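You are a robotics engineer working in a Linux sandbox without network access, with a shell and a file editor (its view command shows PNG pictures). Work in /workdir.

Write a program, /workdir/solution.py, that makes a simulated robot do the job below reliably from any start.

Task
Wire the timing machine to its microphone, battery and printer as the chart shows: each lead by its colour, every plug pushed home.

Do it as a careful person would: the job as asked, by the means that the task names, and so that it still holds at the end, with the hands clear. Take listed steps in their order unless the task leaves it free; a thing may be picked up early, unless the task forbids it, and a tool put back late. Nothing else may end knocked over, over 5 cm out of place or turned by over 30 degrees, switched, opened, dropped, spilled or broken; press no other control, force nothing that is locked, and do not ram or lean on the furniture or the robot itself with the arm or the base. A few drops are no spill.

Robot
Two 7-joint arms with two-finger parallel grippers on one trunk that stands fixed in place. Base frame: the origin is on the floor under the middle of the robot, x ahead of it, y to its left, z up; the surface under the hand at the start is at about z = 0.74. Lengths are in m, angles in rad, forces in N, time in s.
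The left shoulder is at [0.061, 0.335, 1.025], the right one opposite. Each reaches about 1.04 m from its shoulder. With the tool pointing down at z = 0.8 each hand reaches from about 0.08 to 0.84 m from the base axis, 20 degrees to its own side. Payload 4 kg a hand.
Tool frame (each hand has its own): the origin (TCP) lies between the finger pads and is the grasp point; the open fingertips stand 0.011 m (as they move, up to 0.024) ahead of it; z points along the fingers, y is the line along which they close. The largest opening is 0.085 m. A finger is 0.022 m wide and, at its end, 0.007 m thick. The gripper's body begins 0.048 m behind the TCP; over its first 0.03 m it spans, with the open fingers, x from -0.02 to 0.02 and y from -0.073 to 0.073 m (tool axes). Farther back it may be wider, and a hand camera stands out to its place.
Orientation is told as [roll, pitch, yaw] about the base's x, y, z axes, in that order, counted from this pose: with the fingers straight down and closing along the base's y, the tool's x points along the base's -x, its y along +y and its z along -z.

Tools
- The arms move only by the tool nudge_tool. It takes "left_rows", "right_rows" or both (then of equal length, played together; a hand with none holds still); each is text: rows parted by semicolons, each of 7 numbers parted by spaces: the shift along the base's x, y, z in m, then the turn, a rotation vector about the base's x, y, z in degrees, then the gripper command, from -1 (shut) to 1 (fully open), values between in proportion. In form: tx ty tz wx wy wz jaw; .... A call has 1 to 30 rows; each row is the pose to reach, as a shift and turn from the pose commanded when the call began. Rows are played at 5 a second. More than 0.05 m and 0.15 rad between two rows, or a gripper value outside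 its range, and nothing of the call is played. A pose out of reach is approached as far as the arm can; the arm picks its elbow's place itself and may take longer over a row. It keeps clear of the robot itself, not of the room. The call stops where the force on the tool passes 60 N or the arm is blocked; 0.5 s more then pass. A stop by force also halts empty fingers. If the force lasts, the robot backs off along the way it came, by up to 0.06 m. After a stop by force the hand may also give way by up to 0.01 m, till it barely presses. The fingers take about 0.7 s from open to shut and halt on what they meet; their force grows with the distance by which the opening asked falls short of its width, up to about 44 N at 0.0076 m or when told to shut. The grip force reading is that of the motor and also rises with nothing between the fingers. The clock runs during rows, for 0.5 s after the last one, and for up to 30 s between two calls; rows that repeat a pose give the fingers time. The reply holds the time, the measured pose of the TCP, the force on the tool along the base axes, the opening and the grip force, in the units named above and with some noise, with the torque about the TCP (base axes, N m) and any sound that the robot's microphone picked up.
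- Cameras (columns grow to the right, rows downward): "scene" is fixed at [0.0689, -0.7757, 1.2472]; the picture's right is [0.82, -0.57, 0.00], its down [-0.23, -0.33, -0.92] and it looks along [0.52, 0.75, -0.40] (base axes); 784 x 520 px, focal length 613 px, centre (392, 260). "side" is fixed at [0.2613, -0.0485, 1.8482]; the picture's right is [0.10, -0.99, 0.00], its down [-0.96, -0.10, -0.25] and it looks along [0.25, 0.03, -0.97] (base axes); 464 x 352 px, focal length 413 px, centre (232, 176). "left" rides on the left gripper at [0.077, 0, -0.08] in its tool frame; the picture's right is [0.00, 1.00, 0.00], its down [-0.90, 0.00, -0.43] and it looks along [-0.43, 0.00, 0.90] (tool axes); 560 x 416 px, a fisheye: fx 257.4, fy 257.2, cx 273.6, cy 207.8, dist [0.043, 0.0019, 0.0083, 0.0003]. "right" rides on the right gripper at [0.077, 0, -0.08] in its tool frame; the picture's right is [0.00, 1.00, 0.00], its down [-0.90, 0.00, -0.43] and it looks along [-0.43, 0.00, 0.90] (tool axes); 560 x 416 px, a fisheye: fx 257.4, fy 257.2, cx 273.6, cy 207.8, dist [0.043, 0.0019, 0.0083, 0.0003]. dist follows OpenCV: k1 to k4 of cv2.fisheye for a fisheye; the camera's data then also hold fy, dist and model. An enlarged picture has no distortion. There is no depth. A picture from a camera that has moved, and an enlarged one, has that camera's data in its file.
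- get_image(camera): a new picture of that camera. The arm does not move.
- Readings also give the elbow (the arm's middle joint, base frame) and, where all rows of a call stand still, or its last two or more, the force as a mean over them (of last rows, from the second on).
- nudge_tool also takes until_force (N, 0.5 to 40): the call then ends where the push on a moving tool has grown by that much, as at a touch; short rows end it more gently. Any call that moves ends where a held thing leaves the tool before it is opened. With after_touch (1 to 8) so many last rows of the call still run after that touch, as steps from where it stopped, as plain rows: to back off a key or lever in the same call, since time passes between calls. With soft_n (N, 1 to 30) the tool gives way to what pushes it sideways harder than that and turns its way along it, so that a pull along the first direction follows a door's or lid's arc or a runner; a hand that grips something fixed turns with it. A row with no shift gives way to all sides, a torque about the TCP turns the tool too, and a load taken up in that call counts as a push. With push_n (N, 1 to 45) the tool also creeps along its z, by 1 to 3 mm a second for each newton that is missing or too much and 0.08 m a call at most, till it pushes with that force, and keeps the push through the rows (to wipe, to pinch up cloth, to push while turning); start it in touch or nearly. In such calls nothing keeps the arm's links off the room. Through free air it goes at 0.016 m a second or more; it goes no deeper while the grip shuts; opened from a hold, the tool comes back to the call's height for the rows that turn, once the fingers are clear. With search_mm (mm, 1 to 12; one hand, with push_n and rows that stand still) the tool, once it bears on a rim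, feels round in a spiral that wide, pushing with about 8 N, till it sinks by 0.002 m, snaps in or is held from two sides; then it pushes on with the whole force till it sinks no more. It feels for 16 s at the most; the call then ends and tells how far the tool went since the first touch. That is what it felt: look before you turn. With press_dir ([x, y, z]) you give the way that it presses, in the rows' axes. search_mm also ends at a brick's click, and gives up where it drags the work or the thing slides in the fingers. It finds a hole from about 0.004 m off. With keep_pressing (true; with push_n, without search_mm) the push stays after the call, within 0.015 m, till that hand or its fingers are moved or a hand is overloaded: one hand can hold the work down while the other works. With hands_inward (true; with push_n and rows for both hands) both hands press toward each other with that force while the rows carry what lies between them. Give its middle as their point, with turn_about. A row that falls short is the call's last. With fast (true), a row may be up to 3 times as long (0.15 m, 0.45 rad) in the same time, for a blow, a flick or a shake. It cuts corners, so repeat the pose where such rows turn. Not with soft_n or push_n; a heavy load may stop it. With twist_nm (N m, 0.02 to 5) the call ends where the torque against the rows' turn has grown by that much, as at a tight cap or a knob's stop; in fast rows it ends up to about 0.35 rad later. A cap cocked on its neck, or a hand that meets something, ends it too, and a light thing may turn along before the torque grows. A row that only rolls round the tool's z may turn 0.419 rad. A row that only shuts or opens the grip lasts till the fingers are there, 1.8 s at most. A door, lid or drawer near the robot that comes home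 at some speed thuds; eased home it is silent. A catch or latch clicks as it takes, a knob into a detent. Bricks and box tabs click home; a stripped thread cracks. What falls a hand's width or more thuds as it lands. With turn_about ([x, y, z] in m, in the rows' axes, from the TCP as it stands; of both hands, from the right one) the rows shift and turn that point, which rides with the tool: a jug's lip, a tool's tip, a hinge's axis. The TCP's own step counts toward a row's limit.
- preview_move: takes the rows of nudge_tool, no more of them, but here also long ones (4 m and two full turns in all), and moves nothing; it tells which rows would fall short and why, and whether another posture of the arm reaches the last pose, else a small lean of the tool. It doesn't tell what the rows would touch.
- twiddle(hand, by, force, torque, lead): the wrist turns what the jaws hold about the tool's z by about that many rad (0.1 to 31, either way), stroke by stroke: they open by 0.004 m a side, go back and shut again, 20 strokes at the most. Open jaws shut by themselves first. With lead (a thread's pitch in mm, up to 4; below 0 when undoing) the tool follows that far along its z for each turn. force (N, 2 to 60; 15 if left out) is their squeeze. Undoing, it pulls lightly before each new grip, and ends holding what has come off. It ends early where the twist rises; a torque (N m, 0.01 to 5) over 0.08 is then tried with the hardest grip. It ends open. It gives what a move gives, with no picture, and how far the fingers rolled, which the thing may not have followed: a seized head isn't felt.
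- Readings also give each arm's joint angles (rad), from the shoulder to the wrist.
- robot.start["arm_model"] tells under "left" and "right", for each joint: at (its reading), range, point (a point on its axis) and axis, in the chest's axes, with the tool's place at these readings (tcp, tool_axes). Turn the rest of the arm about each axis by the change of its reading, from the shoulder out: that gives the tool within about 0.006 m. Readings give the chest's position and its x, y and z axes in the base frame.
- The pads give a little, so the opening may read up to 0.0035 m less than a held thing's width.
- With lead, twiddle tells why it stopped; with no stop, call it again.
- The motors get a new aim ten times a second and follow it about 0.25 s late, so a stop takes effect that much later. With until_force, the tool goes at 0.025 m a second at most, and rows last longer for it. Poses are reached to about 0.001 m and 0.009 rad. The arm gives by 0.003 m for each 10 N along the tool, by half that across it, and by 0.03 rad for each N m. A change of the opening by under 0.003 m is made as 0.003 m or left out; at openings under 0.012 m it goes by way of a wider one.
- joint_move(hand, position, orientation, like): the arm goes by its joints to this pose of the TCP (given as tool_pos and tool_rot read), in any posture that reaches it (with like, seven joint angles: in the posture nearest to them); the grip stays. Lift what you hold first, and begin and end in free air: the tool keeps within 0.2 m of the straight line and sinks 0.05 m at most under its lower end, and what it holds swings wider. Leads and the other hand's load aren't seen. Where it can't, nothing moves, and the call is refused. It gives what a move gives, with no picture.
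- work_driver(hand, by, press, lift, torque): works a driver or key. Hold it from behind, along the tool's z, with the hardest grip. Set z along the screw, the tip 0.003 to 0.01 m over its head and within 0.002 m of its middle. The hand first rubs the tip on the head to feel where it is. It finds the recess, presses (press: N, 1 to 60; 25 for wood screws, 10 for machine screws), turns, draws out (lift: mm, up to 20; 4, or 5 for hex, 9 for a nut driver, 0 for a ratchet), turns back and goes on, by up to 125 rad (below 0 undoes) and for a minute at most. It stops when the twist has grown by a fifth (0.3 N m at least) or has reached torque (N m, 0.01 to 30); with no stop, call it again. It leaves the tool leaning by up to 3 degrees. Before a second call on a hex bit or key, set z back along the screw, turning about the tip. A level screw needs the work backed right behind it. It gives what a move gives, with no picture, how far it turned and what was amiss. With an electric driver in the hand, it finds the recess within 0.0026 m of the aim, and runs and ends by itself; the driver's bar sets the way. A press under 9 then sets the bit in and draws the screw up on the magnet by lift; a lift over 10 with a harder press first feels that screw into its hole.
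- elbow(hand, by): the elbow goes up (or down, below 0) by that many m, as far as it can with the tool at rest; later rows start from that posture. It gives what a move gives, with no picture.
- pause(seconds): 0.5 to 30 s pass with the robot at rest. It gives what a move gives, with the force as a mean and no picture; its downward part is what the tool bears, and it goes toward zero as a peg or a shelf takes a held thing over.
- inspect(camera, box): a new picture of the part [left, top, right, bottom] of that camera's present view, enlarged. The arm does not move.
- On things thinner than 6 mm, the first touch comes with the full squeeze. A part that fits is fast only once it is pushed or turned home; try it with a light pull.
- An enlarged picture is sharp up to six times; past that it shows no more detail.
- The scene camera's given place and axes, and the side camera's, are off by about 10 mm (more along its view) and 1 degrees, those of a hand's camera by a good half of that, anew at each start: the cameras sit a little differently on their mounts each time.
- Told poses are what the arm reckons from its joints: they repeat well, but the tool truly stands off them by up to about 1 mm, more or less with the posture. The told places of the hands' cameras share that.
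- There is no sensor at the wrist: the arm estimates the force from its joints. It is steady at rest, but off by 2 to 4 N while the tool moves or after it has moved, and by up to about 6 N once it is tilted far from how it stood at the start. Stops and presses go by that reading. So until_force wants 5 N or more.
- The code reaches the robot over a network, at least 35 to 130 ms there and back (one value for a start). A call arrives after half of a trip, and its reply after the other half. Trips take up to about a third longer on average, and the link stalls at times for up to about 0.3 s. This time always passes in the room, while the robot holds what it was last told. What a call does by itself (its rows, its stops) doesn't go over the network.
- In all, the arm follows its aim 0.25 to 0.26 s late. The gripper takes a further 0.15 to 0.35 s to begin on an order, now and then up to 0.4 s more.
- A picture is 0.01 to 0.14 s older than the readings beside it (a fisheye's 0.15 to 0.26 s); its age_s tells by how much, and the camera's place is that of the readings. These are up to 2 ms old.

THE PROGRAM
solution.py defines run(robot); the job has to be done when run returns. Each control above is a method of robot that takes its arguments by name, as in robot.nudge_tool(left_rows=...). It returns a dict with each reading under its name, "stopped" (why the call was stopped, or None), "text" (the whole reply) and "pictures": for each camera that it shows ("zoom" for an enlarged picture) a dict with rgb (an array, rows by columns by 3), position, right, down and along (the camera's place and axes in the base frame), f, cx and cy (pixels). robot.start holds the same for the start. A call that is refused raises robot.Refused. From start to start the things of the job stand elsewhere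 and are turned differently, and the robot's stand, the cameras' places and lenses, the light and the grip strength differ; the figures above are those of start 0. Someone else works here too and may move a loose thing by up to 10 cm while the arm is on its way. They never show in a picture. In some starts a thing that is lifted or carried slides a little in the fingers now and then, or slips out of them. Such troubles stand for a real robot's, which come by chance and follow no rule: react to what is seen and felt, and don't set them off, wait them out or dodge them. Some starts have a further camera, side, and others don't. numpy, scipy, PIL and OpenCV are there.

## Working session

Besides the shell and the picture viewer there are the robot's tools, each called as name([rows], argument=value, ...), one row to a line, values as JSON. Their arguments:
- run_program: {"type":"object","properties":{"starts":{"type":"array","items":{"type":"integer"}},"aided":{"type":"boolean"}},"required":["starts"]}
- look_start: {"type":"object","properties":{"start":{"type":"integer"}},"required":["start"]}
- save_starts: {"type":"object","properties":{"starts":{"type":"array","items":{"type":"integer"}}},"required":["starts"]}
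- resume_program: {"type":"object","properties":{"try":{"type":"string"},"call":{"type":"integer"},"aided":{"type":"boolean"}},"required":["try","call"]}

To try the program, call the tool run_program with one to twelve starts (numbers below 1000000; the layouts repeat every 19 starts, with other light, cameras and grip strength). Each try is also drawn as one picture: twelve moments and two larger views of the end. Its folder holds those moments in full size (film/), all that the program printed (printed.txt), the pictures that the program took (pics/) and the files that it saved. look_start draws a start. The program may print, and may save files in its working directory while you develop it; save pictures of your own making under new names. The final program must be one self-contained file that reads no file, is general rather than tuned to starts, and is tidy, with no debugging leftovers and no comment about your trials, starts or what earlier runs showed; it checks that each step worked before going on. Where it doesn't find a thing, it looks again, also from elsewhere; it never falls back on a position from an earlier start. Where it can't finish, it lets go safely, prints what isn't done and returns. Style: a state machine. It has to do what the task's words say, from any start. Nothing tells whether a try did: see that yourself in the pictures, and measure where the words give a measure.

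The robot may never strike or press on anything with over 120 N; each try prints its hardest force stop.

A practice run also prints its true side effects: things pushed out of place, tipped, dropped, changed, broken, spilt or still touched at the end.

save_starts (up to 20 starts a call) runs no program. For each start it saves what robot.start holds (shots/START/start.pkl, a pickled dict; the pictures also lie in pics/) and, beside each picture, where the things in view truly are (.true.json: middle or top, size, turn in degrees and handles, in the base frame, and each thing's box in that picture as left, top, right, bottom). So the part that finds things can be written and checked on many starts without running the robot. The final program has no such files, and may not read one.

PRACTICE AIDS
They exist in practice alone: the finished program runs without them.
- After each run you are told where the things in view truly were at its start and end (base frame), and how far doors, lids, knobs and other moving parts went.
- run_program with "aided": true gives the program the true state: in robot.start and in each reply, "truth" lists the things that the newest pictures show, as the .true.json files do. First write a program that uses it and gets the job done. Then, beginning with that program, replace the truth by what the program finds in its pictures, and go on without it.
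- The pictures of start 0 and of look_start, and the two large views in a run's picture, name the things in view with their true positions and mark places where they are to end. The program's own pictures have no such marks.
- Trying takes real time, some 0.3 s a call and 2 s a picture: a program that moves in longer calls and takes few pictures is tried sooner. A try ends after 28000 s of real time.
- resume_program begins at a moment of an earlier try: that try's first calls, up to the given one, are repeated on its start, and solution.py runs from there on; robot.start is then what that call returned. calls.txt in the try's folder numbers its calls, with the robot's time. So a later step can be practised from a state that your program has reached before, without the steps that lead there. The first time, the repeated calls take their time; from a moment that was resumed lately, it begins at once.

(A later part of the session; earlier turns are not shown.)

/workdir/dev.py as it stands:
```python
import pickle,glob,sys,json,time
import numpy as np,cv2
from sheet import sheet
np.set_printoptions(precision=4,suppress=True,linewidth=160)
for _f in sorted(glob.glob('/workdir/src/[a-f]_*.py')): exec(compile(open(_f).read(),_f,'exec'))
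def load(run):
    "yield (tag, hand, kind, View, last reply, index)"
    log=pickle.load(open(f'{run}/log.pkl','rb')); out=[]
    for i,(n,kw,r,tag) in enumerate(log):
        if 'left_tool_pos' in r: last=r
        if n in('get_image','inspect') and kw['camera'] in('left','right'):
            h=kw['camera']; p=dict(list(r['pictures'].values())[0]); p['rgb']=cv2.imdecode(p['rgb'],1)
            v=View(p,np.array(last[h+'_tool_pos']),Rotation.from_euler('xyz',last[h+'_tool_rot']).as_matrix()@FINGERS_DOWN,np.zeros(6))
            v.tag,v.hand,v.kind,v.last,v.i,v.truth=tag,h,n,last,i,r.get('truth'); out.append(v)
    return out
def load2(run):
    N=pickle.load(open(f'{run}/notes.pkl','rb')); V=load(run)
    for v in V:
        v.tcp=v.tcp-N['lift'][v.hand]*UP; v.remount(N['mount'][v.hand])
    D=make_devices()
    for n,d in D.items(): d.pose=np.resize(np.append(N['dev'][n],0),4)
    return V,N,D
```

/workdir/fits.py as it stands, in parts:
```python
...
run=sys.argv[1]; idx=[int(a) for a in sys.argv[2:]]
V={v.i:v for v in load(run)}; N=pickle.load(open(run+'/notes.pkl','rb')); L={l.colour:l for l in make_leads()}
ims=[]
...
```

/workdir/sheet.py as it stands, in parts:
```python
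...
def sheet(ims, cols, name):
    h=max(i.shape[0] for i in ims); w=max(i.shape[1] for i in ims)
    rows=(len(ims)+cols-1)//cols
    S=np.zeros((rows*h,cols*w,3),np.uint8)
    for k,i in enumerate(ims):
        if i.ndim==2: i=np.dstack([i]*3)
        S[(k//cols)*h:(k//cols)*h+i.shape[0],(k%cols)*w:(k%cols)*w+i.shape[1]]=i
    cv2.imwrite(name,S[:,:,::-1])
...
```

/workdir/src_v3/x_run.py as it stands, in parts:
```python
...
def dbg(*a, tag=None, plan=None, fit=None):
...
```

View /workdir/v/a.png

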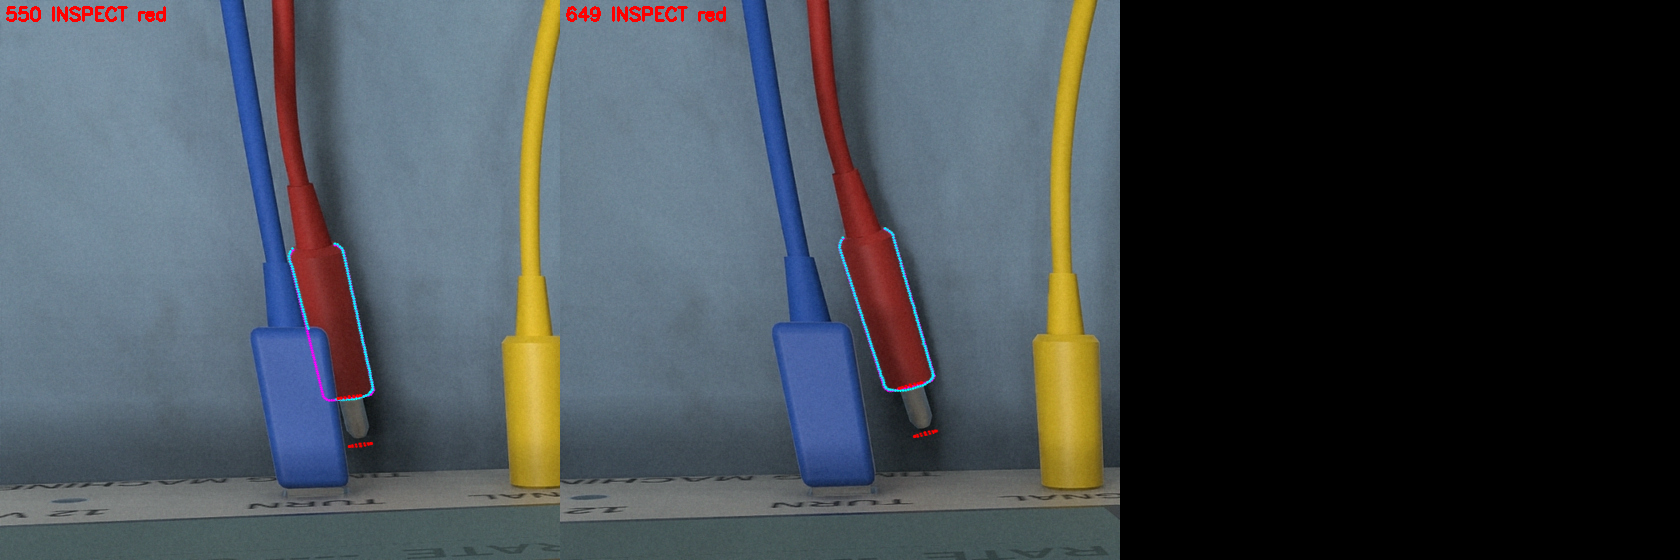

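```bash
cd /workdir && cat viz.py | head -60; cat > plans.py <<'E'
import sys
from viz import *
run=sys.argv[1]; idx=[int(a) for a in sys.argv[2:]]
V={v.i:v for v in load(run)}; N=pickle.load(open(run+'/notes.pkl','rb'))
ims=[]
for i in idx:
    im=V[i].rgb.copy(); cv2.putText(im,f'{i} {V[i].tag}',(5,20),0,0.6,(255,0,0),2); ims.append(im)
    for f in N['fits']:
        if f[0]=='plan' and f[1]==i:
            m=cv2.imdecode(f[2],1); ims.append(cv2.resize(m,(560,560),interpolation=cv2.INTER_NEAREST))
sheet(ims,4 if len(ims)>2 else 2,'v/a.png')
E
grep -n "survey" runs/016_start12/dbg.txt | cut -c1-60 | tail -40 | head -28 | tr '\n' ';'; python3 plans.py runs/016_start12 549 648
```

```text
from dev import *
COL={'yellow':(255,255,0),'blue':(0,0,255),'red':(255,0,0),'white':(255,255,255),'green':(0,255,0)}
def draw_plan(P,leads,raw=False):
    im=np.zeros_like(P.rgb); im[P.seen]=(50,40,30); im[P.seen&P.table]=(120,90,60); im[P.mat]=(90,110,130)
    for c,m in P.colours.items(): im[m]=COL[c]
    if raw: im=P.rgb
    n=im.shape[0]-1; im=im[::-1,::-1].copy()
    px=lambda p:(n-P.cells(p)[...,::-1]).round().astype(int)
    for L in leads:
        for sc,p in P.plugs[L.colour]:
            a,b=px(placed(np.array([[-0.028,0,0],[0,0,0]]),p))
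            cv2.arrowedLine(im,tuple(a),tuple(b),(255,0,255),1); cv2.putText(im,'%s%.2f%s'%(L.colour[0],sc,'' if P.is_free(L,p) else 'X'),tuple(b),0,0.45,(0,255,255),1)
            for q,y in P.holds_on(L,p): cv2.circle(im,tuple(px(q)),1,(0,0,0),-1)
    return im
def draw_fit(v,L,p,held=False,im=None):
    im=v.rgb.copy() if im is None else im
    pts,nor,found,n=L.edges(v,p,0.0007,held)
    for u in v.project(placed(L.rim(v,p)[0],p)): cv2.circle(im,tuple((u*16).round().astype(int)),12,(255,0,255),-1,cv2.LINE_AA,4)
    for u in found: cv2.circle(im,tuple((u*16).round().astype(int)),12,(0,255,255),-1,cv2.LINE_AA,4)
    return im
34:80 survey left [0.459 0.288] [('yellow', [0.466, 0.286, -;35:82 survey left [0.427 0.099] [('yellow', [0.466, 0.286, -;36:86 survey right [ 0.414 -0.097] [('yellow', [0.466, 0.286;37:88 survey right [ 0.404 -0.225] [('yellow', [0.466, 0.286;42:92 survey right [0.485 0.181] [('yellow', [0.466, 0.286, ;84:147 survey left [0.463 0.291] [('yellow', [0.492, 0.367, ;95:165 survey left [0.489 0.371] [('yellow', [0.494, 0.368, ;135:215 survey left [ 0.456 -0.231] [('yellow', [0.473, 0.23;173:268 survey left [ 0.432 -0.312] [('yellow', [0.473, 0.23;212:321 survey right [0.47 0.24] [('yellow', [0.462, 0.204, ;250:372 survey left [0.427 0.099] [('blue', [0.452, 0.082, -;255:378 survey right [0.455 0.094] [('blue', [0.452, 0.082, ;297:434 survey left [ 0.496 -0.004] [('red', [0.53, 0.072, -;334:483 survey right [0.53  0.082] [('white', [0.397, -0.082;337:487 survey left [0.427 0.099] [('white', [0.395, -0.082,;338:491 survey right [ 0.415 -0.097] [('white', [0.395, -0.0;339:493 survey right [ 0.404 -0.225] [('white', [0.395, -0.0;340:497 survey left [0.46  0.288] [('red', [0.559, 0.132, 0.;345:501 survey left [ 0.393 -0.076] [('red', [0.559, 0.132, ;381:549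 survey right [0.555 0.129] [('red', [0.559, 0.132, 0;390:554 survey right [0.555 0.132] [('red', [0.559, 0.134, 0;399:559 survey right [0.426 0.002] [('red', [0.559, 0.134, 0;410:577 survey right [0.486 0.014] [('red', [0.559, 0.134, 0;446:627 survey right [0.556 0.132] [('red', [0.559, 0.134, 0;450:632 survey left [0.427 0.099] [];451:636 survey right [ 0.415 -0.097] [];452:638 survey right [ 0.404 -0.224] [];453:642 survey left [0.46  0.288] [('red', [0.558, 0.14, 0.3;
```

View /workdir/v/a.png

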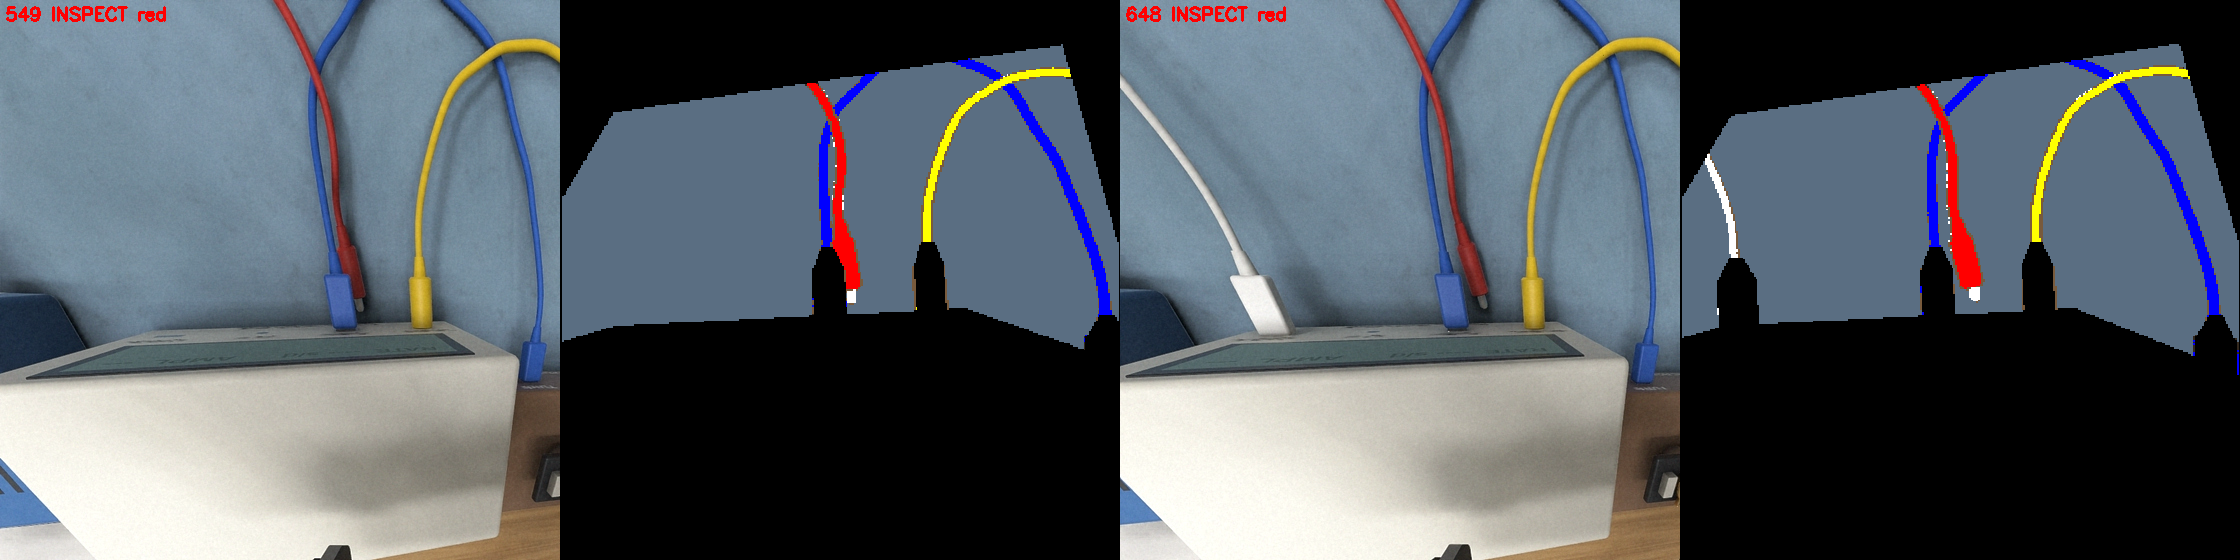

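```bash
cd /workdir && awk '/== (GRASP|REGRIP) blue/{p=1} p&&/drive|entry|unloaded|examine|==.*(GRASP|REGRIP)|held|before|stance|press/{print} /examine/{p=0}' runs/016_start12/dbg.txt | cut -c1-150
```

```text
94 == GRASP blue 0 right
103 held 0.015 [ 0.406  0.253 -1.013] [0.003 0.1  ] 0.9863
112   press left [ 8.9  1.  39.5] [-1.   0.2  0.2]
113 held 0.015 [ 0.436  0.271 -0.926] [0.013 0.768] 1.0000
116   before [-3.277 -0.365 -0.122] [-0.006  0.057]
117 entry (0, 0) [4.91  0.4   0.147] [ 4.982  2.258 -1.06 ] False
117   drive [-8.09   0.4    0.147] [ 4.982  2.258 -1.06 ] [ 9.26  0.79 39.24] False False
118   drive [-5.078  0.198  0.242] [ 5.68   2.711 -0.53 ] [ 9.23  0.77 39.26] False False
119   drive [-4.645  0.266  0.364] [11.571  5.242 -2.82 ] [ 9.6   0.77 38.93] False False
120   drive [-3.713  0.406  0.387] [14.203  4.612 -2.47 ] [ 9.65  0.77 38.93] False False
121   drive [-3.648  0.332  0.332] [18.224  4.377 -3.4  ] [ 9.85  0.75 38.79] False False
122   drive [-3.016  0.185  0.055] [23.279  5.655 -3.36 ] [10.05  0.74 38.63] False False
123   drive [-2.954  0.245  0.101] [26.902  4.958 -3.09 ] [10.2   0.68 38.55] False False
124   drive [-2.837  0.234  0.098] [30.228  6.081 -4.97 ] [10.43  0.69 38.36] False False
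125   drive [-2.569  0.331 -0.053] [30.504  4.422 -5.37 ] [10.48  0.6  38.38] False False
126   drive [-2.326  0.279 -0.527] [31.232  4.894 -6.53 ] [10.53  0.59 38.24] False False
127   drive [ 2.321  0.237 -0.977] [29.694  1.769 -4.04 ] [10.17  0.62 39.7 ] True False
130 unloaded [ 0.765  3.993 -1.4  ]
143 examine blue 0 [-1.012 -0.128  0.022] [-0.006 -0.034] 0.9000
380 == GRASP blue 1 right
389 held 0.015 [ 0.582  0.311 -1.043] [-0.005  0.161] 0.9718
398   press left [ 9.9  0.8 39.3] [-0.8  0.   0.4]
399 held 0.015 [ 0.808  0.312 -1.035] [0.002 1.184] 1.0000
402   before [-2.933 -0.287  0.743] [-0.206  0.082]
403 entry (0, 0) [ 5.079  0.002 -0.579] [ 3.527  2.024 -0.52 ] False
403   drive [-7.921  0.002 -0.579] [ 3.527  2.024 -0.52 ] [ 9.96  0.8  39.19] False False
404   drive [-4.601  0.383 -0.579] [ 4.985  1.55  -0.4  ] [ 9.98  0.78 39.15] False False
405   drive [-3.732  0.044 -0.202] [ 9.426  2.256 -1.63 ] [10.15  0.76 38.94] False False
406   drive [-3.016  0.363 -0.599] [14.097  3.13  -3.18 ] [10.33  0.72 38.79] False False
407   drive [-2.978  0.4   -0.568] [19.063  3.92  -3.09 ] [10.47  0.72 38.64] False False
408   drive [-2.058  0.091 -0.336] [24.373  4.382 -2.73 ] [10.65  0.71 38.48] False False
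409   drive [-2.028  0.003 -0.303] [29.453  4.845 -4.05 ] [10.8   0.72 38.37] False False
410   drive [-1.69   0.261 -0.574] [30.242  3.233 -4.83 ] [10.81  0.7  38.36] False False
411   drive [ 2.159  0.046 -1.121] [29.42   1.423 -1.35 ] [10.72  0.68 38.39] True False
412   drive [ 2.333  0.199 -1.355] [30.267  1.34  -3.3  ] [10.79  0.69 38.33] True False
413   drive [ 2.423  0.147 -1.456] [30.792  2.424 -4.47 ] [10.82  0.74 38.33] True False
417 unloaded [-0.431  3.546 -0.64 ]
430 examine blue 1 [-1.156 -0.131 -0.12 ] [-0.009 -0.033] 0.9923
694 == REGRIP blue 1 right
705 held 0.015 [0.065 0.344 0.268] [-0.004  0.532] 1.0000
712   press left [11.1  0.1 38.7] [-0.8  0.4  0.6]
712   drive [0.039 0.053 0.227] [-1.085  0.315  1.32 ] [10.86  0.   36.88] False False
713   drive [0.081 0.113 0.254] [ 5.803  3.081 -1.37 ] [11.3   0.1  38.49] False False
714   drive [0.127 0.021 0.286] [10.469  3.296 -1.59 ] [11.42  0.15 38.37] False False
715   drive [1.626 0.235 0.167] [14.676  3.525 -1.99 ] [11.59  0.07 38.21] False False
716   drive [1.683 0.2   0.119] [19.676  3.593 -2.93 ] [11.74  0.06 38.06] False False
717   drive [1.68  0.341 0.1  ] [25.243  4.183 -2.83 ] [11.94  0.03 37.88] False False
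718   drive [ 1.784  0.312 -0.212] [30.739  5.147 -4.26 ] [12.12  0.03 37.68] False False
719   drive [ 1.99   0.521 -0.419] [30.435  2.309 -2.67 ] [12.09  0.01 37.66] False False
720   drive [ 2.224  0.537 -0.694] [31.567  3.113 -5.3  ] [12.12 -0.03 37.62] False False
721   drive [ 2.191  0.412 -1.119] [31.43   0.596 -3.85 ] [12.08 -0.01 37.69] False False
725 unloaded [3.176 0.44  0.54 ]
738 examine blue 1 [-6.127 -0.433 -0.239] [ 0.064 -0.025] 0.9225
738 == REGRIP blue 1 right
749 held 0.015 [-0.089  0.208 -0.739] [ 0.005 -0.192] 1.0000
756   press left [ 6.2  2.9 40.4] [-1.1  0.1  0.1]
756   drive [-5.353  0.349 -0.215] [-1.772 -0.825  0.8  ] [ 5.58  2.53 38.02] False False
757   drive [-5.256  0.328 -0.126] [ 5.372  2.603 -0.17 ] [ 6.53  2.96 40.2 ] False False
758   drive [-4.228  0.196  0.108] [10.69   3.446 -2.46 ] [ 6.81  2.92 39.97] False False
759   drive [-3.184  0.168  0.255] [15.138  3.711 -2.68 ] [ 7.03  2.85 39.83] False False
760   drive [1.251 0.467 0.078] [15.512  2.551 -2.3  ] [ 6.92  2.87 39.9 ] True False
761   drive [1.291 0.462 0.112] [20.309  3.409 -3.85 ] [ 7.12  2.81 39.65] True False
762   drive [ 1.357  0.51  -0.018] [25.296  3.838 -3.83 ] [ 7.38  2.73 39.51] True False
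765 unloaded [ 4.805 -2.686  1.56 ]
778 examine blue 1 [ 0.293  0.052 -0.161] [ 0.01  -0.016] 0.9846
```

```bash
cd /workdir && cat lg.py; python3 lg.py runs/016_start12 712 728 right | cut -c1-220; python3 lg.py runs/016_start12 122 134 right | cut -c1-220; grep -n "locate" runs/016_start12/dbg.txt | awk -F: '{print $2}' | awk '$1<150 || ($1>680)' | cut -c1-130
```

```text
import pickle,sys,numpy as np
np.set_printoptions(precision=4,suppress=True,linewidth=200)
log=pickle.load(open(sys.argv[1]+'/log.pkl','rb'))
a,b=int(sys.argv[2]),int(sys.argv[3]); hs=sys.argv[4:] or ['left','right']
for i in range(a,b+1):
    n,kw,r,tag=log[i]
    if 'left_tool_pos' not in r: print(i,n,str(r.get('text',''))[:200].replace('\n',' ') if n=='preview_move' else ''); continue
    o={k:v for k,v in kw.items() if 'rows' not in k}
    s=' | '.join('%s %s %s F%s g%.4f'%(h[0],np.array(r[h+'_tool_pos']),np.array(r[h+'_tool_rot']),np.array(r.get(h+'_mean force',r[h+'_contact_force'])).round(1),r[h+'_finger_gap']) for h in hs)
    print(i,'%.1f'%r['time_s'],''.join(k[0].upper() for k in kw if 'rows' in k),o,s,r.get('heard') or '', 'STOP' if r.get('stopped') else '')
712 1135.1  {'seconds': 1.0} r [0.5515 0.1229 0.8008] [ 0.007 -0.462  0.049] F[ 3.4 -0.1  0.9] g0.0148  
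713 1136.9 R {} r [0.5516 0.123  0.8009] [ 0.005 -0.459  0.05 ] F[-3.3 -3.2  3.6] g0.0148  
714 1138.6 R {} r [0.5518 0.1229 0.8011] [ 0.004 -0.452  0.052] F[-8.  -3.6  3.8] g0.0148  
715 1140.4 R {} r [0.5534 0.1231 0.8011] [ 0.004 -0.447  0.056] F[-12.1  -4.1   4.2] g0.0148  
716 1142.1 R {} r [0.5535 0.1231 0.8011] [ 0.003 -0.445  0.056] F[-17.1  -4.4   5.2] g0.0148  
717 1143.9 R {} r [0.5536 0.1232 0.8012] [ 0.003 -0.44   0.058] F[-22.7  -5.3   5.1] g0.0153  
718 1145.7 R {} r [0.5539 0.1232 0.8011] [ 0.001 -0.431  0.06 ] F[-28.1  -6.5   6.5] g0.0153  
719 1147.4 R {} r [0.5543 0.1233 0.8011] [ 0.007 -0.422  0.058] F[-27.9  -3.7   4.9] g0.0153  
720 1149.2 R {} r [0.5548 0.1233 0.8011] [ 0.01  -0.41   0.056] F[-29.   -4.5   7.6] g0.0153  
721 1150.9 R {} r [0.555  0.1231 0.8009] [ 0.016 -0.4    0.052] F[-29.   -2.    6.1] g0.0148  
722 1153.2 R {} r [0.5555 0.1232 0.8009] [ 0.018 -0.388  0.047] F[-29.4  -2.8   6.8] g0.0148  STOP
723 1154.9 R {} r [0.5516 0.1223 0.8009] [ 0.025 -0.396  0.045] F[16.6  6.9 -5.1] g0.0148  
724 1156.5 R {} r [0.549  0.123  0.8011] [ 0.012 -0.386  0.047] F[-5.8 -6.   4.5] g0.0148 pop 
725 1157.8 R {} r [0.549  0.1227 0.8011] [ 0.019 -0.387  0.049] F[-0.8 -0.4  1.7] g0.0148  
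726 1159.4 R {} r [0.5495 0.1225 0.8   ] [ 0.019 -0.387  0.049] F[0.2 0.4 0.6] g0.0248  
727 1161.6 L {'push_n': 4, 'press_dir': [-0.3579123197766949, -0.018065398234408916, -0.9335804264972017]} r [0.5498 0.1226 0.7999] [ 0.019 -0.387  0.049] F[ 0.8  0.5 -0.1] g0.0248  
728 1162.3 L {} r [0.5499 0.1226 0.7998] [ 0.019 -0.387  0.049] F[ 0.7  0.6 -0.2] g0.0248  
122 184.5 R {} r [0.5812 0.2623 0.8026] [-0.004 -0.557  0.005] F[-22.3  -5.6   4.6] g0.0148  
123 186.2 R {} r [0.5814 0.2622 0.8028] [-0.003 -0.551  0.01 ] F[-25.9  -4.9   4.4] g0.0153  
124 188.0 R {} r [0.5817 0.2622 0.803 ] [-0.001 -0.543  0.007] F[-29.3  -6.    6.3] g0.0153  
125 189.8 R {} r [0.5822 0.2622 0.8031] [ 0.002 -0.533  0.007] F[-29.5  -4.4   6.7] g0.0153  
126 191.5 R {} r [0.5827 0.2621 0.8029] [ 0.005 -0.522  0.005] F[-30.3  -4.8   7.8] g0.0148  
127 193.3 R {} r [0.5873 0.262  0.8024] [ 0.007 -0.524  0.004] F[-28.7  -1.7   5.3] g0.0153 snap 
128 195.5 R {} r [0.5879 0.262  0.8023] [ 0.01  -0.506  0.   ] F[-30.5  -4.3   7.2] g0.0148  STOP
129 197.3 R {} r [0.5865 0.2612 0.8018] [ 0.021 -0.52   0.   ] F[17.  12.3 -6.6] g0.0153  
130 198.9 R {} r [0.5868 0.262  0.8021] [ 0.007 -0.511 -0.007] F[ 0.2 -4.   2.7] g0.0153  
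131 200.8 R {} r [0.5867 0.2623 0.8024] [ 0.007 -0.515 -0.007] F[ 1.  -0.1  0.5] g0.0248  
132 203.0 L {'push_n': 4, 'press_dir': [-0.3583655563022216, 0.00130970130262989, -0.9335804264972017]} r [0.5871 0.2625 0.802 ] [ 0.007 -0.513 -0.007] F[1.1 0.2 0.2] g0.0248  
133 204.0 L {} r [0.5872 0.2624 0.8019] [ 0.007 -0.513 -0.007] F[1.1 0.1 0.1] g0.0248  
134 206.3 L {} r [0.5871 0.2624 0.8019] [ 0.007 -0.513 -0.005] F[1.5 0.3 0.9] g0.0248  
48 locate battery 5 [ 0.564 -0.097  0.02   0.   ] [-5.626 -2.596 19.794  0.006] 0.9444 0.2131
50 locate printer 5 [ 0.554 -0.225 -0.045 -0.   ] [-5.808  0.402 21.753 -0.017] 0.9726 0.1648
78 locate microphone 5 [ 0.609  0.288 -0.006 -0.   ] [ 4.905 -7.172 -4.974 -0.01 ] 0.9598 0.2481
90 locate microphone 5 [ 0.61   0.288 -0.004 -0.   ] [ 0.641  0.01   2.304 -0.001] 0.9582 0.2428
142 locate microphone 4 [ 0.609  0.288  0.003 -0.   ] [-0.61   0.207  6.421 -0.014] 0.9305 0.2873
145 locate timing machine 9 [0.577 0.099 0.051 0.   ] [0.13  0.011 0.894 0.122] 0.9700 0.3514
681 locate timing machine 5 [0.577 0.099 0.051 0.   ] [ 0.067 -0.386 -0.767  0.018] 0.9541 0.1016
688 locate microphone 2 [ 0.609  0.288 -0.003 -0.   ] [-0.226  0.204  0.58  -0.003] 0.9093 0.0838
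692 locate timing machine 5 [0.577 0.099 0.05  0.   ] [-0.094 -0.101 -0.901  0.03 ] 0.9520 0.1763
737 locate timing machine 5 [0.577 0.099 0.048 0.   ] [ 0.043  0.052 -1.936  0.02 ] 0.9516 0.1561
777 locate timing machine 5 [0.577 0.099 0.048 0.   ] [ 0.157  0.126 -0.075  0.025] 0.9501 0.1980
780 locate microphone 2 [ 0.61   0.288 -0.003 -0.   ] [ 0.196  0.209 -0.684 -0.004] 0.9074 0.1004
784 locate timing machine 5 [0.577 0.099 0.048 0.   ] [-0.3   -0.239 -0.795  0.023] 0.9500 0.1856
791 locate battery 2 [ 0.565 -0.097  0.021  0.   ] [0.364 0.569 2.214 0.004] 0.9382 0.1337
795 locate printer 2 [ 0.554 -0.225 -0.051 -0.   ] [ 0.408 -0.21   0.45  -0.007] 0.7096 0.2179
```

```bash
cd /workdir && cat > snaps.py <<'E'
import sys,re,pickle,numpy as np
from scipy.spatial.transform import Rotation as R
np.set_printoptions(precision=1,suppress=True,linewidth=200)
for run in sys.argv[1:]:
    log=pickle.load(open(run+'/log.pkl','rb')); print(run)
    rows=[];who=None
    for l in open(run+'/dbg.txt'):
        m=re.match(r'(\d+) == (\w+) (\w+) (\d) (\w+)',l)
        if m and m[2]=='DRIVE': who=m.groups(); rows=[]
        if '  drive' in l:
            a=re.findall(r'\[([^\]]*)\]',l); rows.append((int(l.split()[0]),np.array(a[0].split(),float),np.array(a[1].split(),float),l.split()[-2]=='True'))
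        if ' examine ' in l and rows:
            k=next((i for i,r in enumerate(rows) if r[3]),None); h=who[4]
            j=max((k or len(rows))-1,0); r=rows[j]
            rot=lambda i:R.from_euler('xyz',log[i][2][h+'_tool_rot'])
            d=(rot(r[0])*rot(rows[0][0]).inv()).as_rotvec()*1000
            print('%4s %-6s %s %-5s tilt %2.0f snap %-4s F'%(who[0],who[2],who[3],h,-np.degrees(log[r[0]][2][h+'_tool_rot'][1]),k),r[2],'dep %.1f'%r[1][0],'drot',d,'M',np.array(log[r[0]][2][h+'_moment'])*10,'| end %.0f'%rows[-1][2][0],'ex',l.split('[')[1].split()[0]); rows=[]
E
python3 snaps.py runs/016_start12 runs/016_start9 runs/016_start3 runs/014_start0 runs/014_start17
```

```text
runs/016_start12
 117 blue   0 right tilt 30 snap 10   F [31.2  4.9 -6.5] dep -2.3 drot [ 5.9 54.  12.7] M [-0.7  5.9 -2.2] | end 30 ex -1.012
 191 yellow 0 left  tilt 20 snap 7    F [16.1  0.1 -2.9] dep -2.8 drot [ 0.1 22.   2. ] M [0.4 2.9 1.4] | end 27 ex 0.408
 240 green  0 left  tilt 13 snap 4    F [16.4 -3.8 -2.8] dep -3.4 drot [-0.2 17.  -9. ] M [1.9 2.7 1.9] | end 26 ex 0.213
 293 green  1 left  tilt 28 snap 4    F [16.2 -2.8 -2.8] dep -5.0 drot [ -1.1  13.1 -11.9] M [0.  3.2 2.6] | end 25 ex 0.318
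 346 yellow 1 right tilt 16 snap 7    F [13.7  0.3 -1.8] dep -3.8 drot [-5.7 15.7 12.6] M [-0.7  5.9  0.1] | end 22 ex 0.358
 403 blue   1 right tilt 24 snap 8    F [30.2  3.2 -4.8] dep -1.7 drot [-0.9 33.  16.4] M [-1.8 -3.4 -1.1] | end 31 ex -1.156
 459 red    1 left  tilt 20 snap 4    F [20.8 -2.1 -2. ] dep -4.3 drot [-0.4 17.  -9. ] M [1.9 0.4 3.7] | end 27 ex 0.488
 526 white  1 left  tilt 17 snap 2    F [ 9.8 -1.3 -1.5] dep -3.3 drot [ 0.1  3.  -4. ] M [ 2.3 -0.7  1.6] | end 22 ex 0.595
 602 white  0 right tilt 19 snap 2    F [10.2  1.8 -0.3] dep -2.2 drot [1.8 2.1 0.6] M [-3.4  1.1 -1.1] | end 24 ex 0.065
 712 blue   1 right tilt 23 snap None F [31.4  0.6 -3.9] dep 2.2 drot [ 5.  62.3  6.8] M [-0.4  6.4 -0.6] | end 31 ex -6.127
 756 blue   1 right tilt 19 snap 4    F [15.1  3.7 -2.7] dep -3.2 drot [-6.4 14.7  3. ] M [-1.4  5.3 -2.9] | end 25 ex 0.293
runs/016_start9
 127 blue   0 right tilt 34 snap 3    F [12.6  4.7 -0.3] dep -3.2 drot [-2.9  4.4  4.9] M [ 1.1  2.2 -0.6] | end 26 ex -1.123
 182 white  0 left  tilt 18 snap 4    F [14.9 -3.3 -2.5] dep -1.1 drot [ 2.6 15.8 -3.7] M [-0.2 -4.2  0.6] | end 29 ex 0.216
 234 white  1 left  tilt 34 snap 2    F [10.1 -2.  -1.9] dep -1.3 drot [ 2.5  3.2 -1.4] M [-2.2 -1.2  3. ] | end 29 ex -0.014
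 284 yellow 0 right tilt 33 snap 6    F [16.1  1.5 -1.2] dep -5.6 drot [-2.5  7.8  3.9] M [-1.2  4.6 -1.5] | end 30 ex 0.476
 347 yellow 1 left  tilt 33 snap 6    F [23.2 -2.4 -4.6] dep -11.1 drot [ 2.5 25.9 -6. ] M [-1.5  2.6  2.4] | end 26 ex 0.709
 397 red    0 left  tilt 21 snap 2    F [13.1 -2.3 -4.2] dep -5.6 drot [ 1.6  6.9 -4.6] M [ 0.3 -3.1  3.2] | end 26 ex 0.648
 447 red    1 left  tilt 28 snap 2    F [12.6 -3.  -2.8] dep -5.8 drot [-0.  7. -4.] M [-0.4 -2.6  0.9] | end 21 ex -0.068
 495 blue   1 right tilt 20 snap 4    F [12.7  3.4 -1.8] dep -0.5 drot [0.7 7.  4. ] M [ 1.9  5.9 -1.6] | end 25 ex -0.177
 547 green  0 left  tilt 34 snap 4    F [16.9 -4.  -3. ] dep -6.1 drot [ 2.5 18.  -5.3] M [-2.3 -3.7  0.5] | end 22 ex 0.37
 600 green  1 right tilt 33 snap 3    F [17.6  3.  -3. ] dep -5.3 drot [1.3 8.3 7.3] M [ 1.4  6.3 -2. ] | end 26 ex 0.786
runs/016_start3
  99 green  0 left  tilt 21 snap 2    F [ 8.2 -1.  -0.7] dep -3.9 drot [-0.  5. -3.] M [ 0.1  3.2 -0.3] | end 25 ex 0.622
 146 green  1 left  tilt 21 snap 3    F [16.3 -4.3 -2.8] dep -3.6 drot [ 1.8  7.8 -2.6] M [1.1 4.2 0.1] | end 25 ex 0.254
 196 white  0 right tilt 27 snap 3    F [13.   3.1 -3.1] dep -3.6 drot [-0.7  9.  10.5] M [-3.4  2.9 -1.9] | end 24 ex 0.538
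 247 white  1 left  tilt 19 snap 2    F [10.5 -2.1 -3.9] dep -5.1 drot [ 2.5  5.8 -1.3] M [ 2.3  3.4 -0.6] | end 22 ex -0.4
 296 red    1 right tilt 21 snap 3    F [14.8  2.4 -2.6] dep -3.8 drot [-0.2  9.   3. ] M [-3.3  1.1 -1.5] | end 27 ex 0.495
 344 red    0 right tilt 28 snap 3    F [16.6  3.2 -4.1] dep -5.2 drot [-2.5 10.   3.6] M [-2.   3.1 -1.7] | end 26 ex 0.575
 395 yellow 0 left  tilt 20 snap 7    F [22.1  0.7 -2.6] dep -5.4 drot [-2.  31.9 -4. ] M [1.7 7.3 0.4] | end 26 ex 0.453
 453 blue   1 right tilt 32 snap 5    F [15.3  5.8 -3. ] dep -1.8 drot [-3.3 14.   1.8] M [ 0.1  3.5 -1.5] | end 25 ex 0.323
 524 blue   0 left  tilt 32 snap 5    F [21.4 -1.  -5.1] dep -3.0 drot [-3.3 18.9  0.4] M [ 0.3  3.7 -2.1] | end 34 ex 0.545
 593 yellow 1 left  tilt 21 snap 6    F [12.8 -1.  -0.7] dep -4.4 drot [ 0.3 14.  -2. ] M [ 0.4  4.5 -1.3] | end 28 ex 0.823
runs/014_start0
 104 yellow 1 right tilt 20 snap 7    F [12.1 -0.  -0.6] dep -2.3 drot [ 1.2 12.1 14.7] M [-2.1  3.7 -1.5] | end 23 ex 1.258
 170 yellow 0 left  tilt 20 snap None F [11.3 -2.1 -0.1] dep 5.1 drot [ 5.2 10.8 -5.3] M [-1.6  1.8 -1.9] | end 11 ex -9.476
 202 yellow 0 right tilt 24 snap 7    F [16.   1.  -0.9] dep -2.2 drot [-0.9 23.6 15.5] M [-3.1  6.1  2.1] | end 26 ex 0.708
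 276 blue   1 right tilt 25 snap 9    F [31.4  2.5 -3.4] dep 0.5 drot [ 2.9 42.2  9.6] M [-0.3  5.2 -0.5] | end 25 ex 0.516
 332 blue   0 right tilt 33 snap 6    F [18.6  3.7 -1.9] dep -3.0 drot [-4.3 19.4  9.1] M [-0.7  5.5 -0.9] | end 27 ex 0.065
 385 red    1 left  tilt 20 snap 3    F [11.8 -1.6 -2.3] dep -4.2 drot [ 0.8 10.1 -6.3] M [0.5 2.2 2.9] | end 21 ex 0.665
 447 red    0 right tilt 20 snap 3    F [14.5  2.8 -3.6] dep -4.1 drot [ 1.9 17.1  5. ] M [ 0.3  5.  -0.6] | end 13 ex 1.215
 489 white  1 left  tilt 38 snap 2    F [11.5 -4.1 -3.6] dep -4.1 drot [ 1.1  5.9 -1. ] M [-0.4  1.3  2.9] | end 22 ex -0.987
 557 white  0 left  tilt 25 snap 4    F [19.6 -3.  -2.7] dep -3.7 drot [-2.4 21.9 -0.4] M [1.5 3.9 4. ] | end 28 ex 0.298
 624 green  1 right tilt 20 snap None F [ 9.   2.8 -0.1] dep 8.0 drot [-0.3  8.2  3.3] M [-1.3  5.6  0. ] | end 9 ex -3.332
 653 green  1 left  tilt 24 snap 3    F [11.7 -5.  -1.5] dep -5.7 drot [ 4.7  9.4 -4.5] M [ 4.5 -0.8  3.6] | end 22 ex 0.69
 748 green  0 right tilt 19 snap None F [12.7  2.  -0.7] dep 6.5 drot [-6.9 11.3 -3. ] M [-3.6  5.6  0.3] | end 13 ex -3.502
 777 green  0 left  tilt 19 snap 6    F [19.2 -3.6 -0.7] dep -5.2 drot [ -1.5  24.4 -18.3] M [-0.3  4.4  0.6] | end 29 ex 0.43
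runs/014_start17
 126 yellow 1 right tilt 26 snap 8    F [18.8 -0.1  0.1] dep -6.7 drot [ 2.  25.9 14.5] M [-2.7  4.2 -1.7] | end 27 ex 0.589
 182 yellow 0 right tilt 26 snap 8    F [13.8  0.3 -1.2] dep -4.6 drot [ 5.4 15.1 18.4] M [-1.4  1.  -0.3] | end 21 ex 0.365
 239 blue   1 right tilt 19 snap 4    F [12.5  2.6 -1.9] dep -2.5 drot [5.1 9.8 5.7] M [-3.7  4.  -3. ] | end 21 ex 0.562
 291 white  1 left  tilt 19 snap 3    F [12.5 -2.1 -0.2] dep -1.7 drot [-3.3  7.3 -7.3] M [-4.   0.3 -0.9] | end 22 ex 0.091
 338 white  0 right tilt 19 snap 2    F [11.9  2.1 -3. ] dep -5.3 drot [-2.7  3.1  1. ] M [-4.4  0.9 -4.6] | end 22 ex 0.204
 385 green  0 left  tilt 20 snap 4    F [16.6 -1.5 -2.2] dep -4.6 drot [-1.1 16.  -9. ] M [-1.  -0.1 -0.7] | end 24 ex 0.131
 437 green  1 left  tilt 28 snap 3    F [ 9.3 -2.1 -2.4] dep -4.3 drot [-1.6 13.2 -8.4] M [-3.7  5.5 -2.2] | end 23 ex 0.804
 487 red    0 right tilt 21 snap 3    F [14.7  2.2 -1.5] dep -5.5 drot [ 0.5 12.  11. ] M [-8.2  1.  -4.4] | end 25 ex 0.365
 556 blue   0 right tilt 34 snap 5    F [11.9  2.3 -0.9] dep -1.8 drot [ 1.  11.   6.4] M [-6.   1.7 -4.4] | end 23 ex 0.057
 611 red    1 right tilt 20 snap 2    F [ 9.9  0.8 -2.4] dep -4.1 drot [-0.5  6.  -0. ] M [-5.   0.5 -2.7] | end 23 ex 0.636
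```

```bash
cd /workdir && python3 lg.py runs/016_start9 126 140 right | cut -c1-150; awk '$1>=120 && $1<=150' runs/016_start9/dbg.txt | cut -c1-130; grep examine runs/016_start9/dbg.txt | tail -10 | cut -c1-80
```

```text
126 192.0 R {} r [0.7033 0.2211 0.7992] [ 0.004 -0.601  0.248] F[1.5 0.9 0.4] g0.0149  
127 195.2 R {'until_force': 12} r [0.7126 0.224  0.7993] [-0.005 -0.59   0.257] F[-3.6 -3.6  0.5] g0.0149  
128 196.9 R {} r [0.7152 0.2246 0.7992] [-0.006 -0.59   0.26 ] F[-4.8 -4.2 -0. ] g0.0149  
129 198.7 R {} r [0.7165 0.2248 0.7996] [-0.007 -0.585  0.263] F[-9.5 -6.9  0.7] g0.0149  
130 200.5 R {} r [0.7206 0.2259 0.7994] [-0.003 -0.585  0.263] F[-11.3  -6.9   0.9] g0.0149 snap 
131 202.2 R {} r [0.7216 0.2262 0.7994] [-0.005 -0.583  0.265] F[-15.2  -8.9   2. ] g0.0149  
132 204.0 R {} r [0.7217 0.2263 0.7995] [-0.009 -0.576  0.267] F[-24.8 -13.9   4.2] g0.0149  
133 205.6 R {} r [0.7218 0.2262 0.7995] [-0.005 -0.576  0.267] F[-22.3  -9.2   2.6] g0.0149  
134 207.2 R {} r [0.7217 0.2252 0.7991] [ 0.007 -0.59   0.27 ] F[-1.   6.4 -3.6] g0.0149  
135 208.5 R {} r [0.7217 0.2254 0.7991] [ 0.004 -0.588  0.267] F[-4.9  0.8 -1.4] g0.0149  
136 210.1 R {} r [0.7243 0.223  0.8002] [ 0.    -0.59   0.264] F[-3.7 -0.2 -0.3] g0.0248  
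137 212.2 L {'push_n': 4, 'press_dir': [-0.346612316573719, -0.09103564829616412, -0.9335804264972017]} r [0.7243 0.223  0.8002] [ 0.    -0.588  0.264
138 214.0 L {} r [0.7243 0.223  0.8002] [-0.002 -0.588  0.264] F[-5.5 -1.9  1.3] g0.0248  
139 217.7 L {} r [0.7243 0.2229 0.8002] [-0.002 -0.588  0.264] F[-5.4 -1.7  1.3] g0.0248  
140 219.3  {'hand': 'left', 'position': [0.44, 0.48, 1.07], 'orientation': [0.0, 0.0, 0.0], 'like': [-0.6, 0.9, -1.45, 1.7, 1.2, 1.4, 1.9]} r [0.7244 
120 touch [ 0.568 -0.402 -0.662]
122   press left [ 7.6  2.9 39.4] [-1.3  0.  -0.5]
122 brace True [0.024 0.057 0.114] [ 0.275 -0.071 -0.959] [-0.251 -0.968 -0.   ]
122 braced
122 == AIM blue 0 right
123 socket [ 0.098 -0.695 -0.152] 0.9348
123 held 0.015 [-0.497  0.866 -0.478] [-0.024 -0.151] 1.0000
123 == ENTER blue 0 right
126   before [-3.572 -0.496 -0.235] [-0.402  0.284]
127 entry (0, 0) [ 5.923 -0.109 -0.423] [ 6.026  2.987 -0.05 ] False
127 == DRIVE blue 0 right
127   drive [-7.077 -0.109 -0.423] [ 6.026  2.987 -0.05 ] [ 7.79  2.91 39.16] False False
128   drive [-4.411 -0.144 -0.523] [7.312 3.353 0.49 ] [ 7.88  2.9  39.11] False False
129   drive [-3.212 -0.237 -0.251] [12.579  4.709 -0.28 ] [ 7.75  2.97 40.04] False False
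130   drive [ 1.031 -0.087 -0.449] [14.32   4.252 -0.5  ] [ 7.75  2.97 40.05] True False
131   drive [ 2.031 -0.065 -0.501] [18.566  5.225 -1.55 ] [ 8.03  2.98 39.82] True False
132   drive [ 2.002 -0.072 -0.58 ] [29.219  7.638 -3.81 ] [ 8.63  2.92 39.47] True False
133   drive [ 2.071 -0.066 -0.577] [25.548  3.701 -2.2  ] [ 8.5   2.91 39.54] True False
133 == RELEASE blue 0 right
135 unloaded [ 6.156 -1.596  1.88 ]
137   relax left [-2.3 -0.6  6. ] [1.3 0.3 0.4]
142 == VERIFY blue 0 right
147 locate microphone 4 [ 0.739  0.258  0.273 -0.   ] [ 2.161 -1.15  16.576 -0.006] 0.9586 0.2584
148 examine blue 0 [-1.123 -0.066  0.104] [ 0.013 -0.016] 0.9538
148 == CHOOSE blue 0 right
148 [(np.float64(0.5), 'yellow', 0), (np.float64(0.5), 'yellow', 1), (np.float64(-3.0), 'blue', 1), (np.float64(1.5), 'red', 0), (
148 == INSPECT blue 1 left
150 locate timing machine 9 [ 0.699  0.042 -0.096 -0.   ] [-0.242  0.076 -0.483 -0.011] 0.9646 0.2815
625 examine yellow 0 [ 0.393 -0.398  0.027] [-0.002  0.011] 1.0000
626 examine blue 0 [-0.053 -0.355 -0.026] [-0.02  -0.002] 0.8062
629 examine yellow 1 [ 0.93  -0.073 -0.152] [-0.004  0.011] 1.0000
630 examine blue 1 [ 0.749  0.163 -0.176] [-0.008 -0.004] 1.0000
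631 examine red 0 [ 0.743 -0.067  0.006] [0.024 0.002] 1.0000
632 examine white 0 [-0.101  0.109 -0.027] [-0.004  0.042] 0.9380
637 examine red 1 [ 0.299 -0.034  0.111] [0.004 0.009] 1.0000
638 examine green 0 [ 0.116 -0.055  0.011] [-0.003  0.014] 1.0000
641 examine white 1 [ 0.208 -0.053  0.079] [-0.012 -0.   ] 1.0000
642 examine green 1 [ 1.191 -0.132  0.062] [0.005 0.013] 1.0000
```

```bash
cd /workdir && python3 - <<'E'
import pickle
log=pickle.load(open('runs/016_start12/log.pkl','rb'))
for i in (721,722,723,724):
    n,kw,r,t=log[i]; print(i,kw,{k:v for k,v in r.items() if k.startswith('right') or k in('stopped','heard')}); print()
import numpy as np
# joint torques from the arm model for the saturated push
am=log[0][2]['arm_model']; print(am['right'].keys() if isinstance(am['right'],dict) else type(am['right'])); print(str(am['right'])[:1200])
E
```

```text
721 {'right_rows': '0.00135 -0.00033 0.00049 0.00000 0.00000 0.00000 -1.00000;0.00270 -0.00065 0.00097 0.00000 0.00000 0.00000 -1.00000;0.00405 -0.00098 0.00146 0.00000 0.00000 0.00000 -1.00000;0.00405 -0.00098 0.00146 0.00000 0.00000 0.00000 -1.00000;0.00405 -0.00098 0.00146 0.00000 0.00000 0.00000 -1.00000;0.00405 -0.00098 0.00146 0.00000 0.00000 0.00000 -1.00000'} {'stopped': None, 'right_tool_pos': [0.555, 0.1231, 0.8009], 'right_tool_rot': [0.016, -0.4, 0.052], 'right_contact_force': [-28.7, -1.9, 6.1], 'right_mean force': [-29.02, -2.0, 6.1], 'right_moment': [-0.04, 0.64, -0.06], 'right_finger_gap': 0.0148, 'right_grip_force': 26.7, 'right_joint angles': [0.442, 1.129, -0.93, 1.3, 1.354, 1.103, 1.559], 'right_elbow': [0.4049, -0.176, 1.209], "right joints allow a turn about the tool's z of": [6.109, -1.396]}

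722 {'right_rows': '0.00134 -0.00000 0.00038 0.00000 0.00000 0.00000 -1.00000;0.00267 -0.00001 0.00077 0.00000 0.00000 0.00000 -1.00000;0.00401 -0.00001 0.00115 0.00000 0.00000 0.00000 -1.00000;0.00401 -0.00001 0.00115 0.00000 0.00000 0.00000 -1.00000;0.00401 -0.00001 0.00115 0.00000 0.00000 0.00000 -1.00000;0.00401 -0.00001 0.00115 0.00000 0.00000 0.00000 -1.00000'} {'stopped': 'stopped in row 6 (right hand): the arm was blocked; the commanded pose is now the measured one', 'right_tool_pos': [0.5555, 0.1232, 0.8009], 'right_tool_rot': [0.018, -0.388, 0.047], 'right_contact_force': [1.1, -1.0, 1.6], 'right_mean force': [-29.4, -2.75, 6.83], 'right_moment': [0.12, 0.32, -0.04], 'right_finger_gap': 0.0148, 'right_grip_force': 26.7, 'right_joint angles': [0.438, 1.134, -0.937, 1.288, 1.342, 1.11, 1.571], 'right_elbow': [0.4071, -0.176, 1.208], "right joints allow a turn about the tool's z of": [6.109, -1.396]}

723 {'right_rows': '-0.00383 -0.00037 0.00061 0.00000 0.00000 0.00000 -1.00000;-0.00767 -0.00074 0.00122 0.00000 0.00000 0.00000 -1.00000;-0.01150 -0.00111 0.00183 0.00000 0.00000 0.00000 -1.00000;-0.01150 -0.00111 0.00183 0.00000 0.00000 0.00000 -1.00000;-0.01150 -0.00111 0.00183 0.00000 0.00000 0.00000 -1.00000;-0.01150 -0.00111 0.00183 0.00000 0.00000 0.00000 -1.00000'} {'stopped': None, 'right_tool_pos': [0.5516, 0.1223, 0.8009], 'right_tool_rot': [0.025, -0.396, 0.045], 'right_contact_force': [12.1, 4.9, -1.5], 'right_mean force': [16.6, 6.91, -5.11], 'right_moment': [0.22, 0.47, 0.01], 'right_finger_gap': 0.0148, 'right_grip_force': 26.9, 'right_joint angles': [0.438, 1.122, -0.93, 1.321, 1.356, 1.094, 1.539], 'right_elbow': [0.405, -0.1781, 1.2122], "right joints allow a turn about the tool's z of": [6.109, -1.396]}

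724 {'right_rows': '0.00345 0.00138 -0.00147 0.00000 0.00000 0.00000 -1.00000;0.00690 0.00275 -0.00294 0.00000 0.00000 0.00000 -1.00000;0.00690 0.00275 -0.00294 0.00000 0.00000 0.00000 -1.00000;0.00690 0.00275 -0.00294 0.00000 0.00000 0.00000 -1.00000;0.00690 0.00275 -0.00294 0.00000 0.00000 0.00000 -1.00000'} {'stopped': None, 'right_tool_pos': [0.549, 0.123, 0.8011], 'right_tool_rot': [0.012, -0.386, 0.047], 'right_contact_force': [-5.4, -5.7, 4.4], 'right_mean force': [-5.78, -5.98, 4.47], 'right_moment': [-0.04, 0.2, -0.23], 'right_finger_gap': 0.0148, 'right_grip_force': 26.8, 'right_joint angles': [0.447, 1.127, -0.93, 1.3, 1.337, 1.114, 1.555], 'right_elbow': [0.4039, -0.1739, 1.2101], "right joints allow a turn about the tool's z of": [6.109, -1.396], 'heard': 'pop'}

dict_keys(['at', 'range', 'point', 'axis', 'slides', 'tcp', 'tool_axes'])
{'at': [-0.24382, 0.25726, -0.83025, 1.3727, 0.18919, 1.59174, 2.57593], 'range': [[-3.05433, 3.05433], [-2.19911, 2.19911], [-3.05433, 3.05433], [0.03491, 2.53073], [-3.05433, 3.05433], [-2.04204, 2.04204], [-3.05433, 3.05433]], 'point': [[0.06, -0.33, -0.1284], [0.0587, -0.3352, 0.0], [0.1091, -0.3543, 0.2035], [0.1577, -0.362, 0.4081], [0.3302, -0.245, 0.4139], [0.4195, -0.1881, 0.4162], [0.4196, -0.1879, 0.2488]], 'axis': [[0.0, 0.0, 1.0], [0.2413, 0.9704, 0.0], [-0.2469, 0.0614, -0.9671], [-0.5299, 0.827, 0.1878], [-0.844, -0.5358, -0.0221], [-0.5359, 0.8443, -0.0003], [-0.0011, -0.0003, 1.0]], 'slides': [False, False, False, False, False, False, False], 'tcp': [0.4198, -0.1879, 0.1067], 'tool_axes': [[-1.0, 0.0, -0.0011], [0.0, 1.0, 0.0003], [0.0011, 0.0003, -1.0]]}
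```

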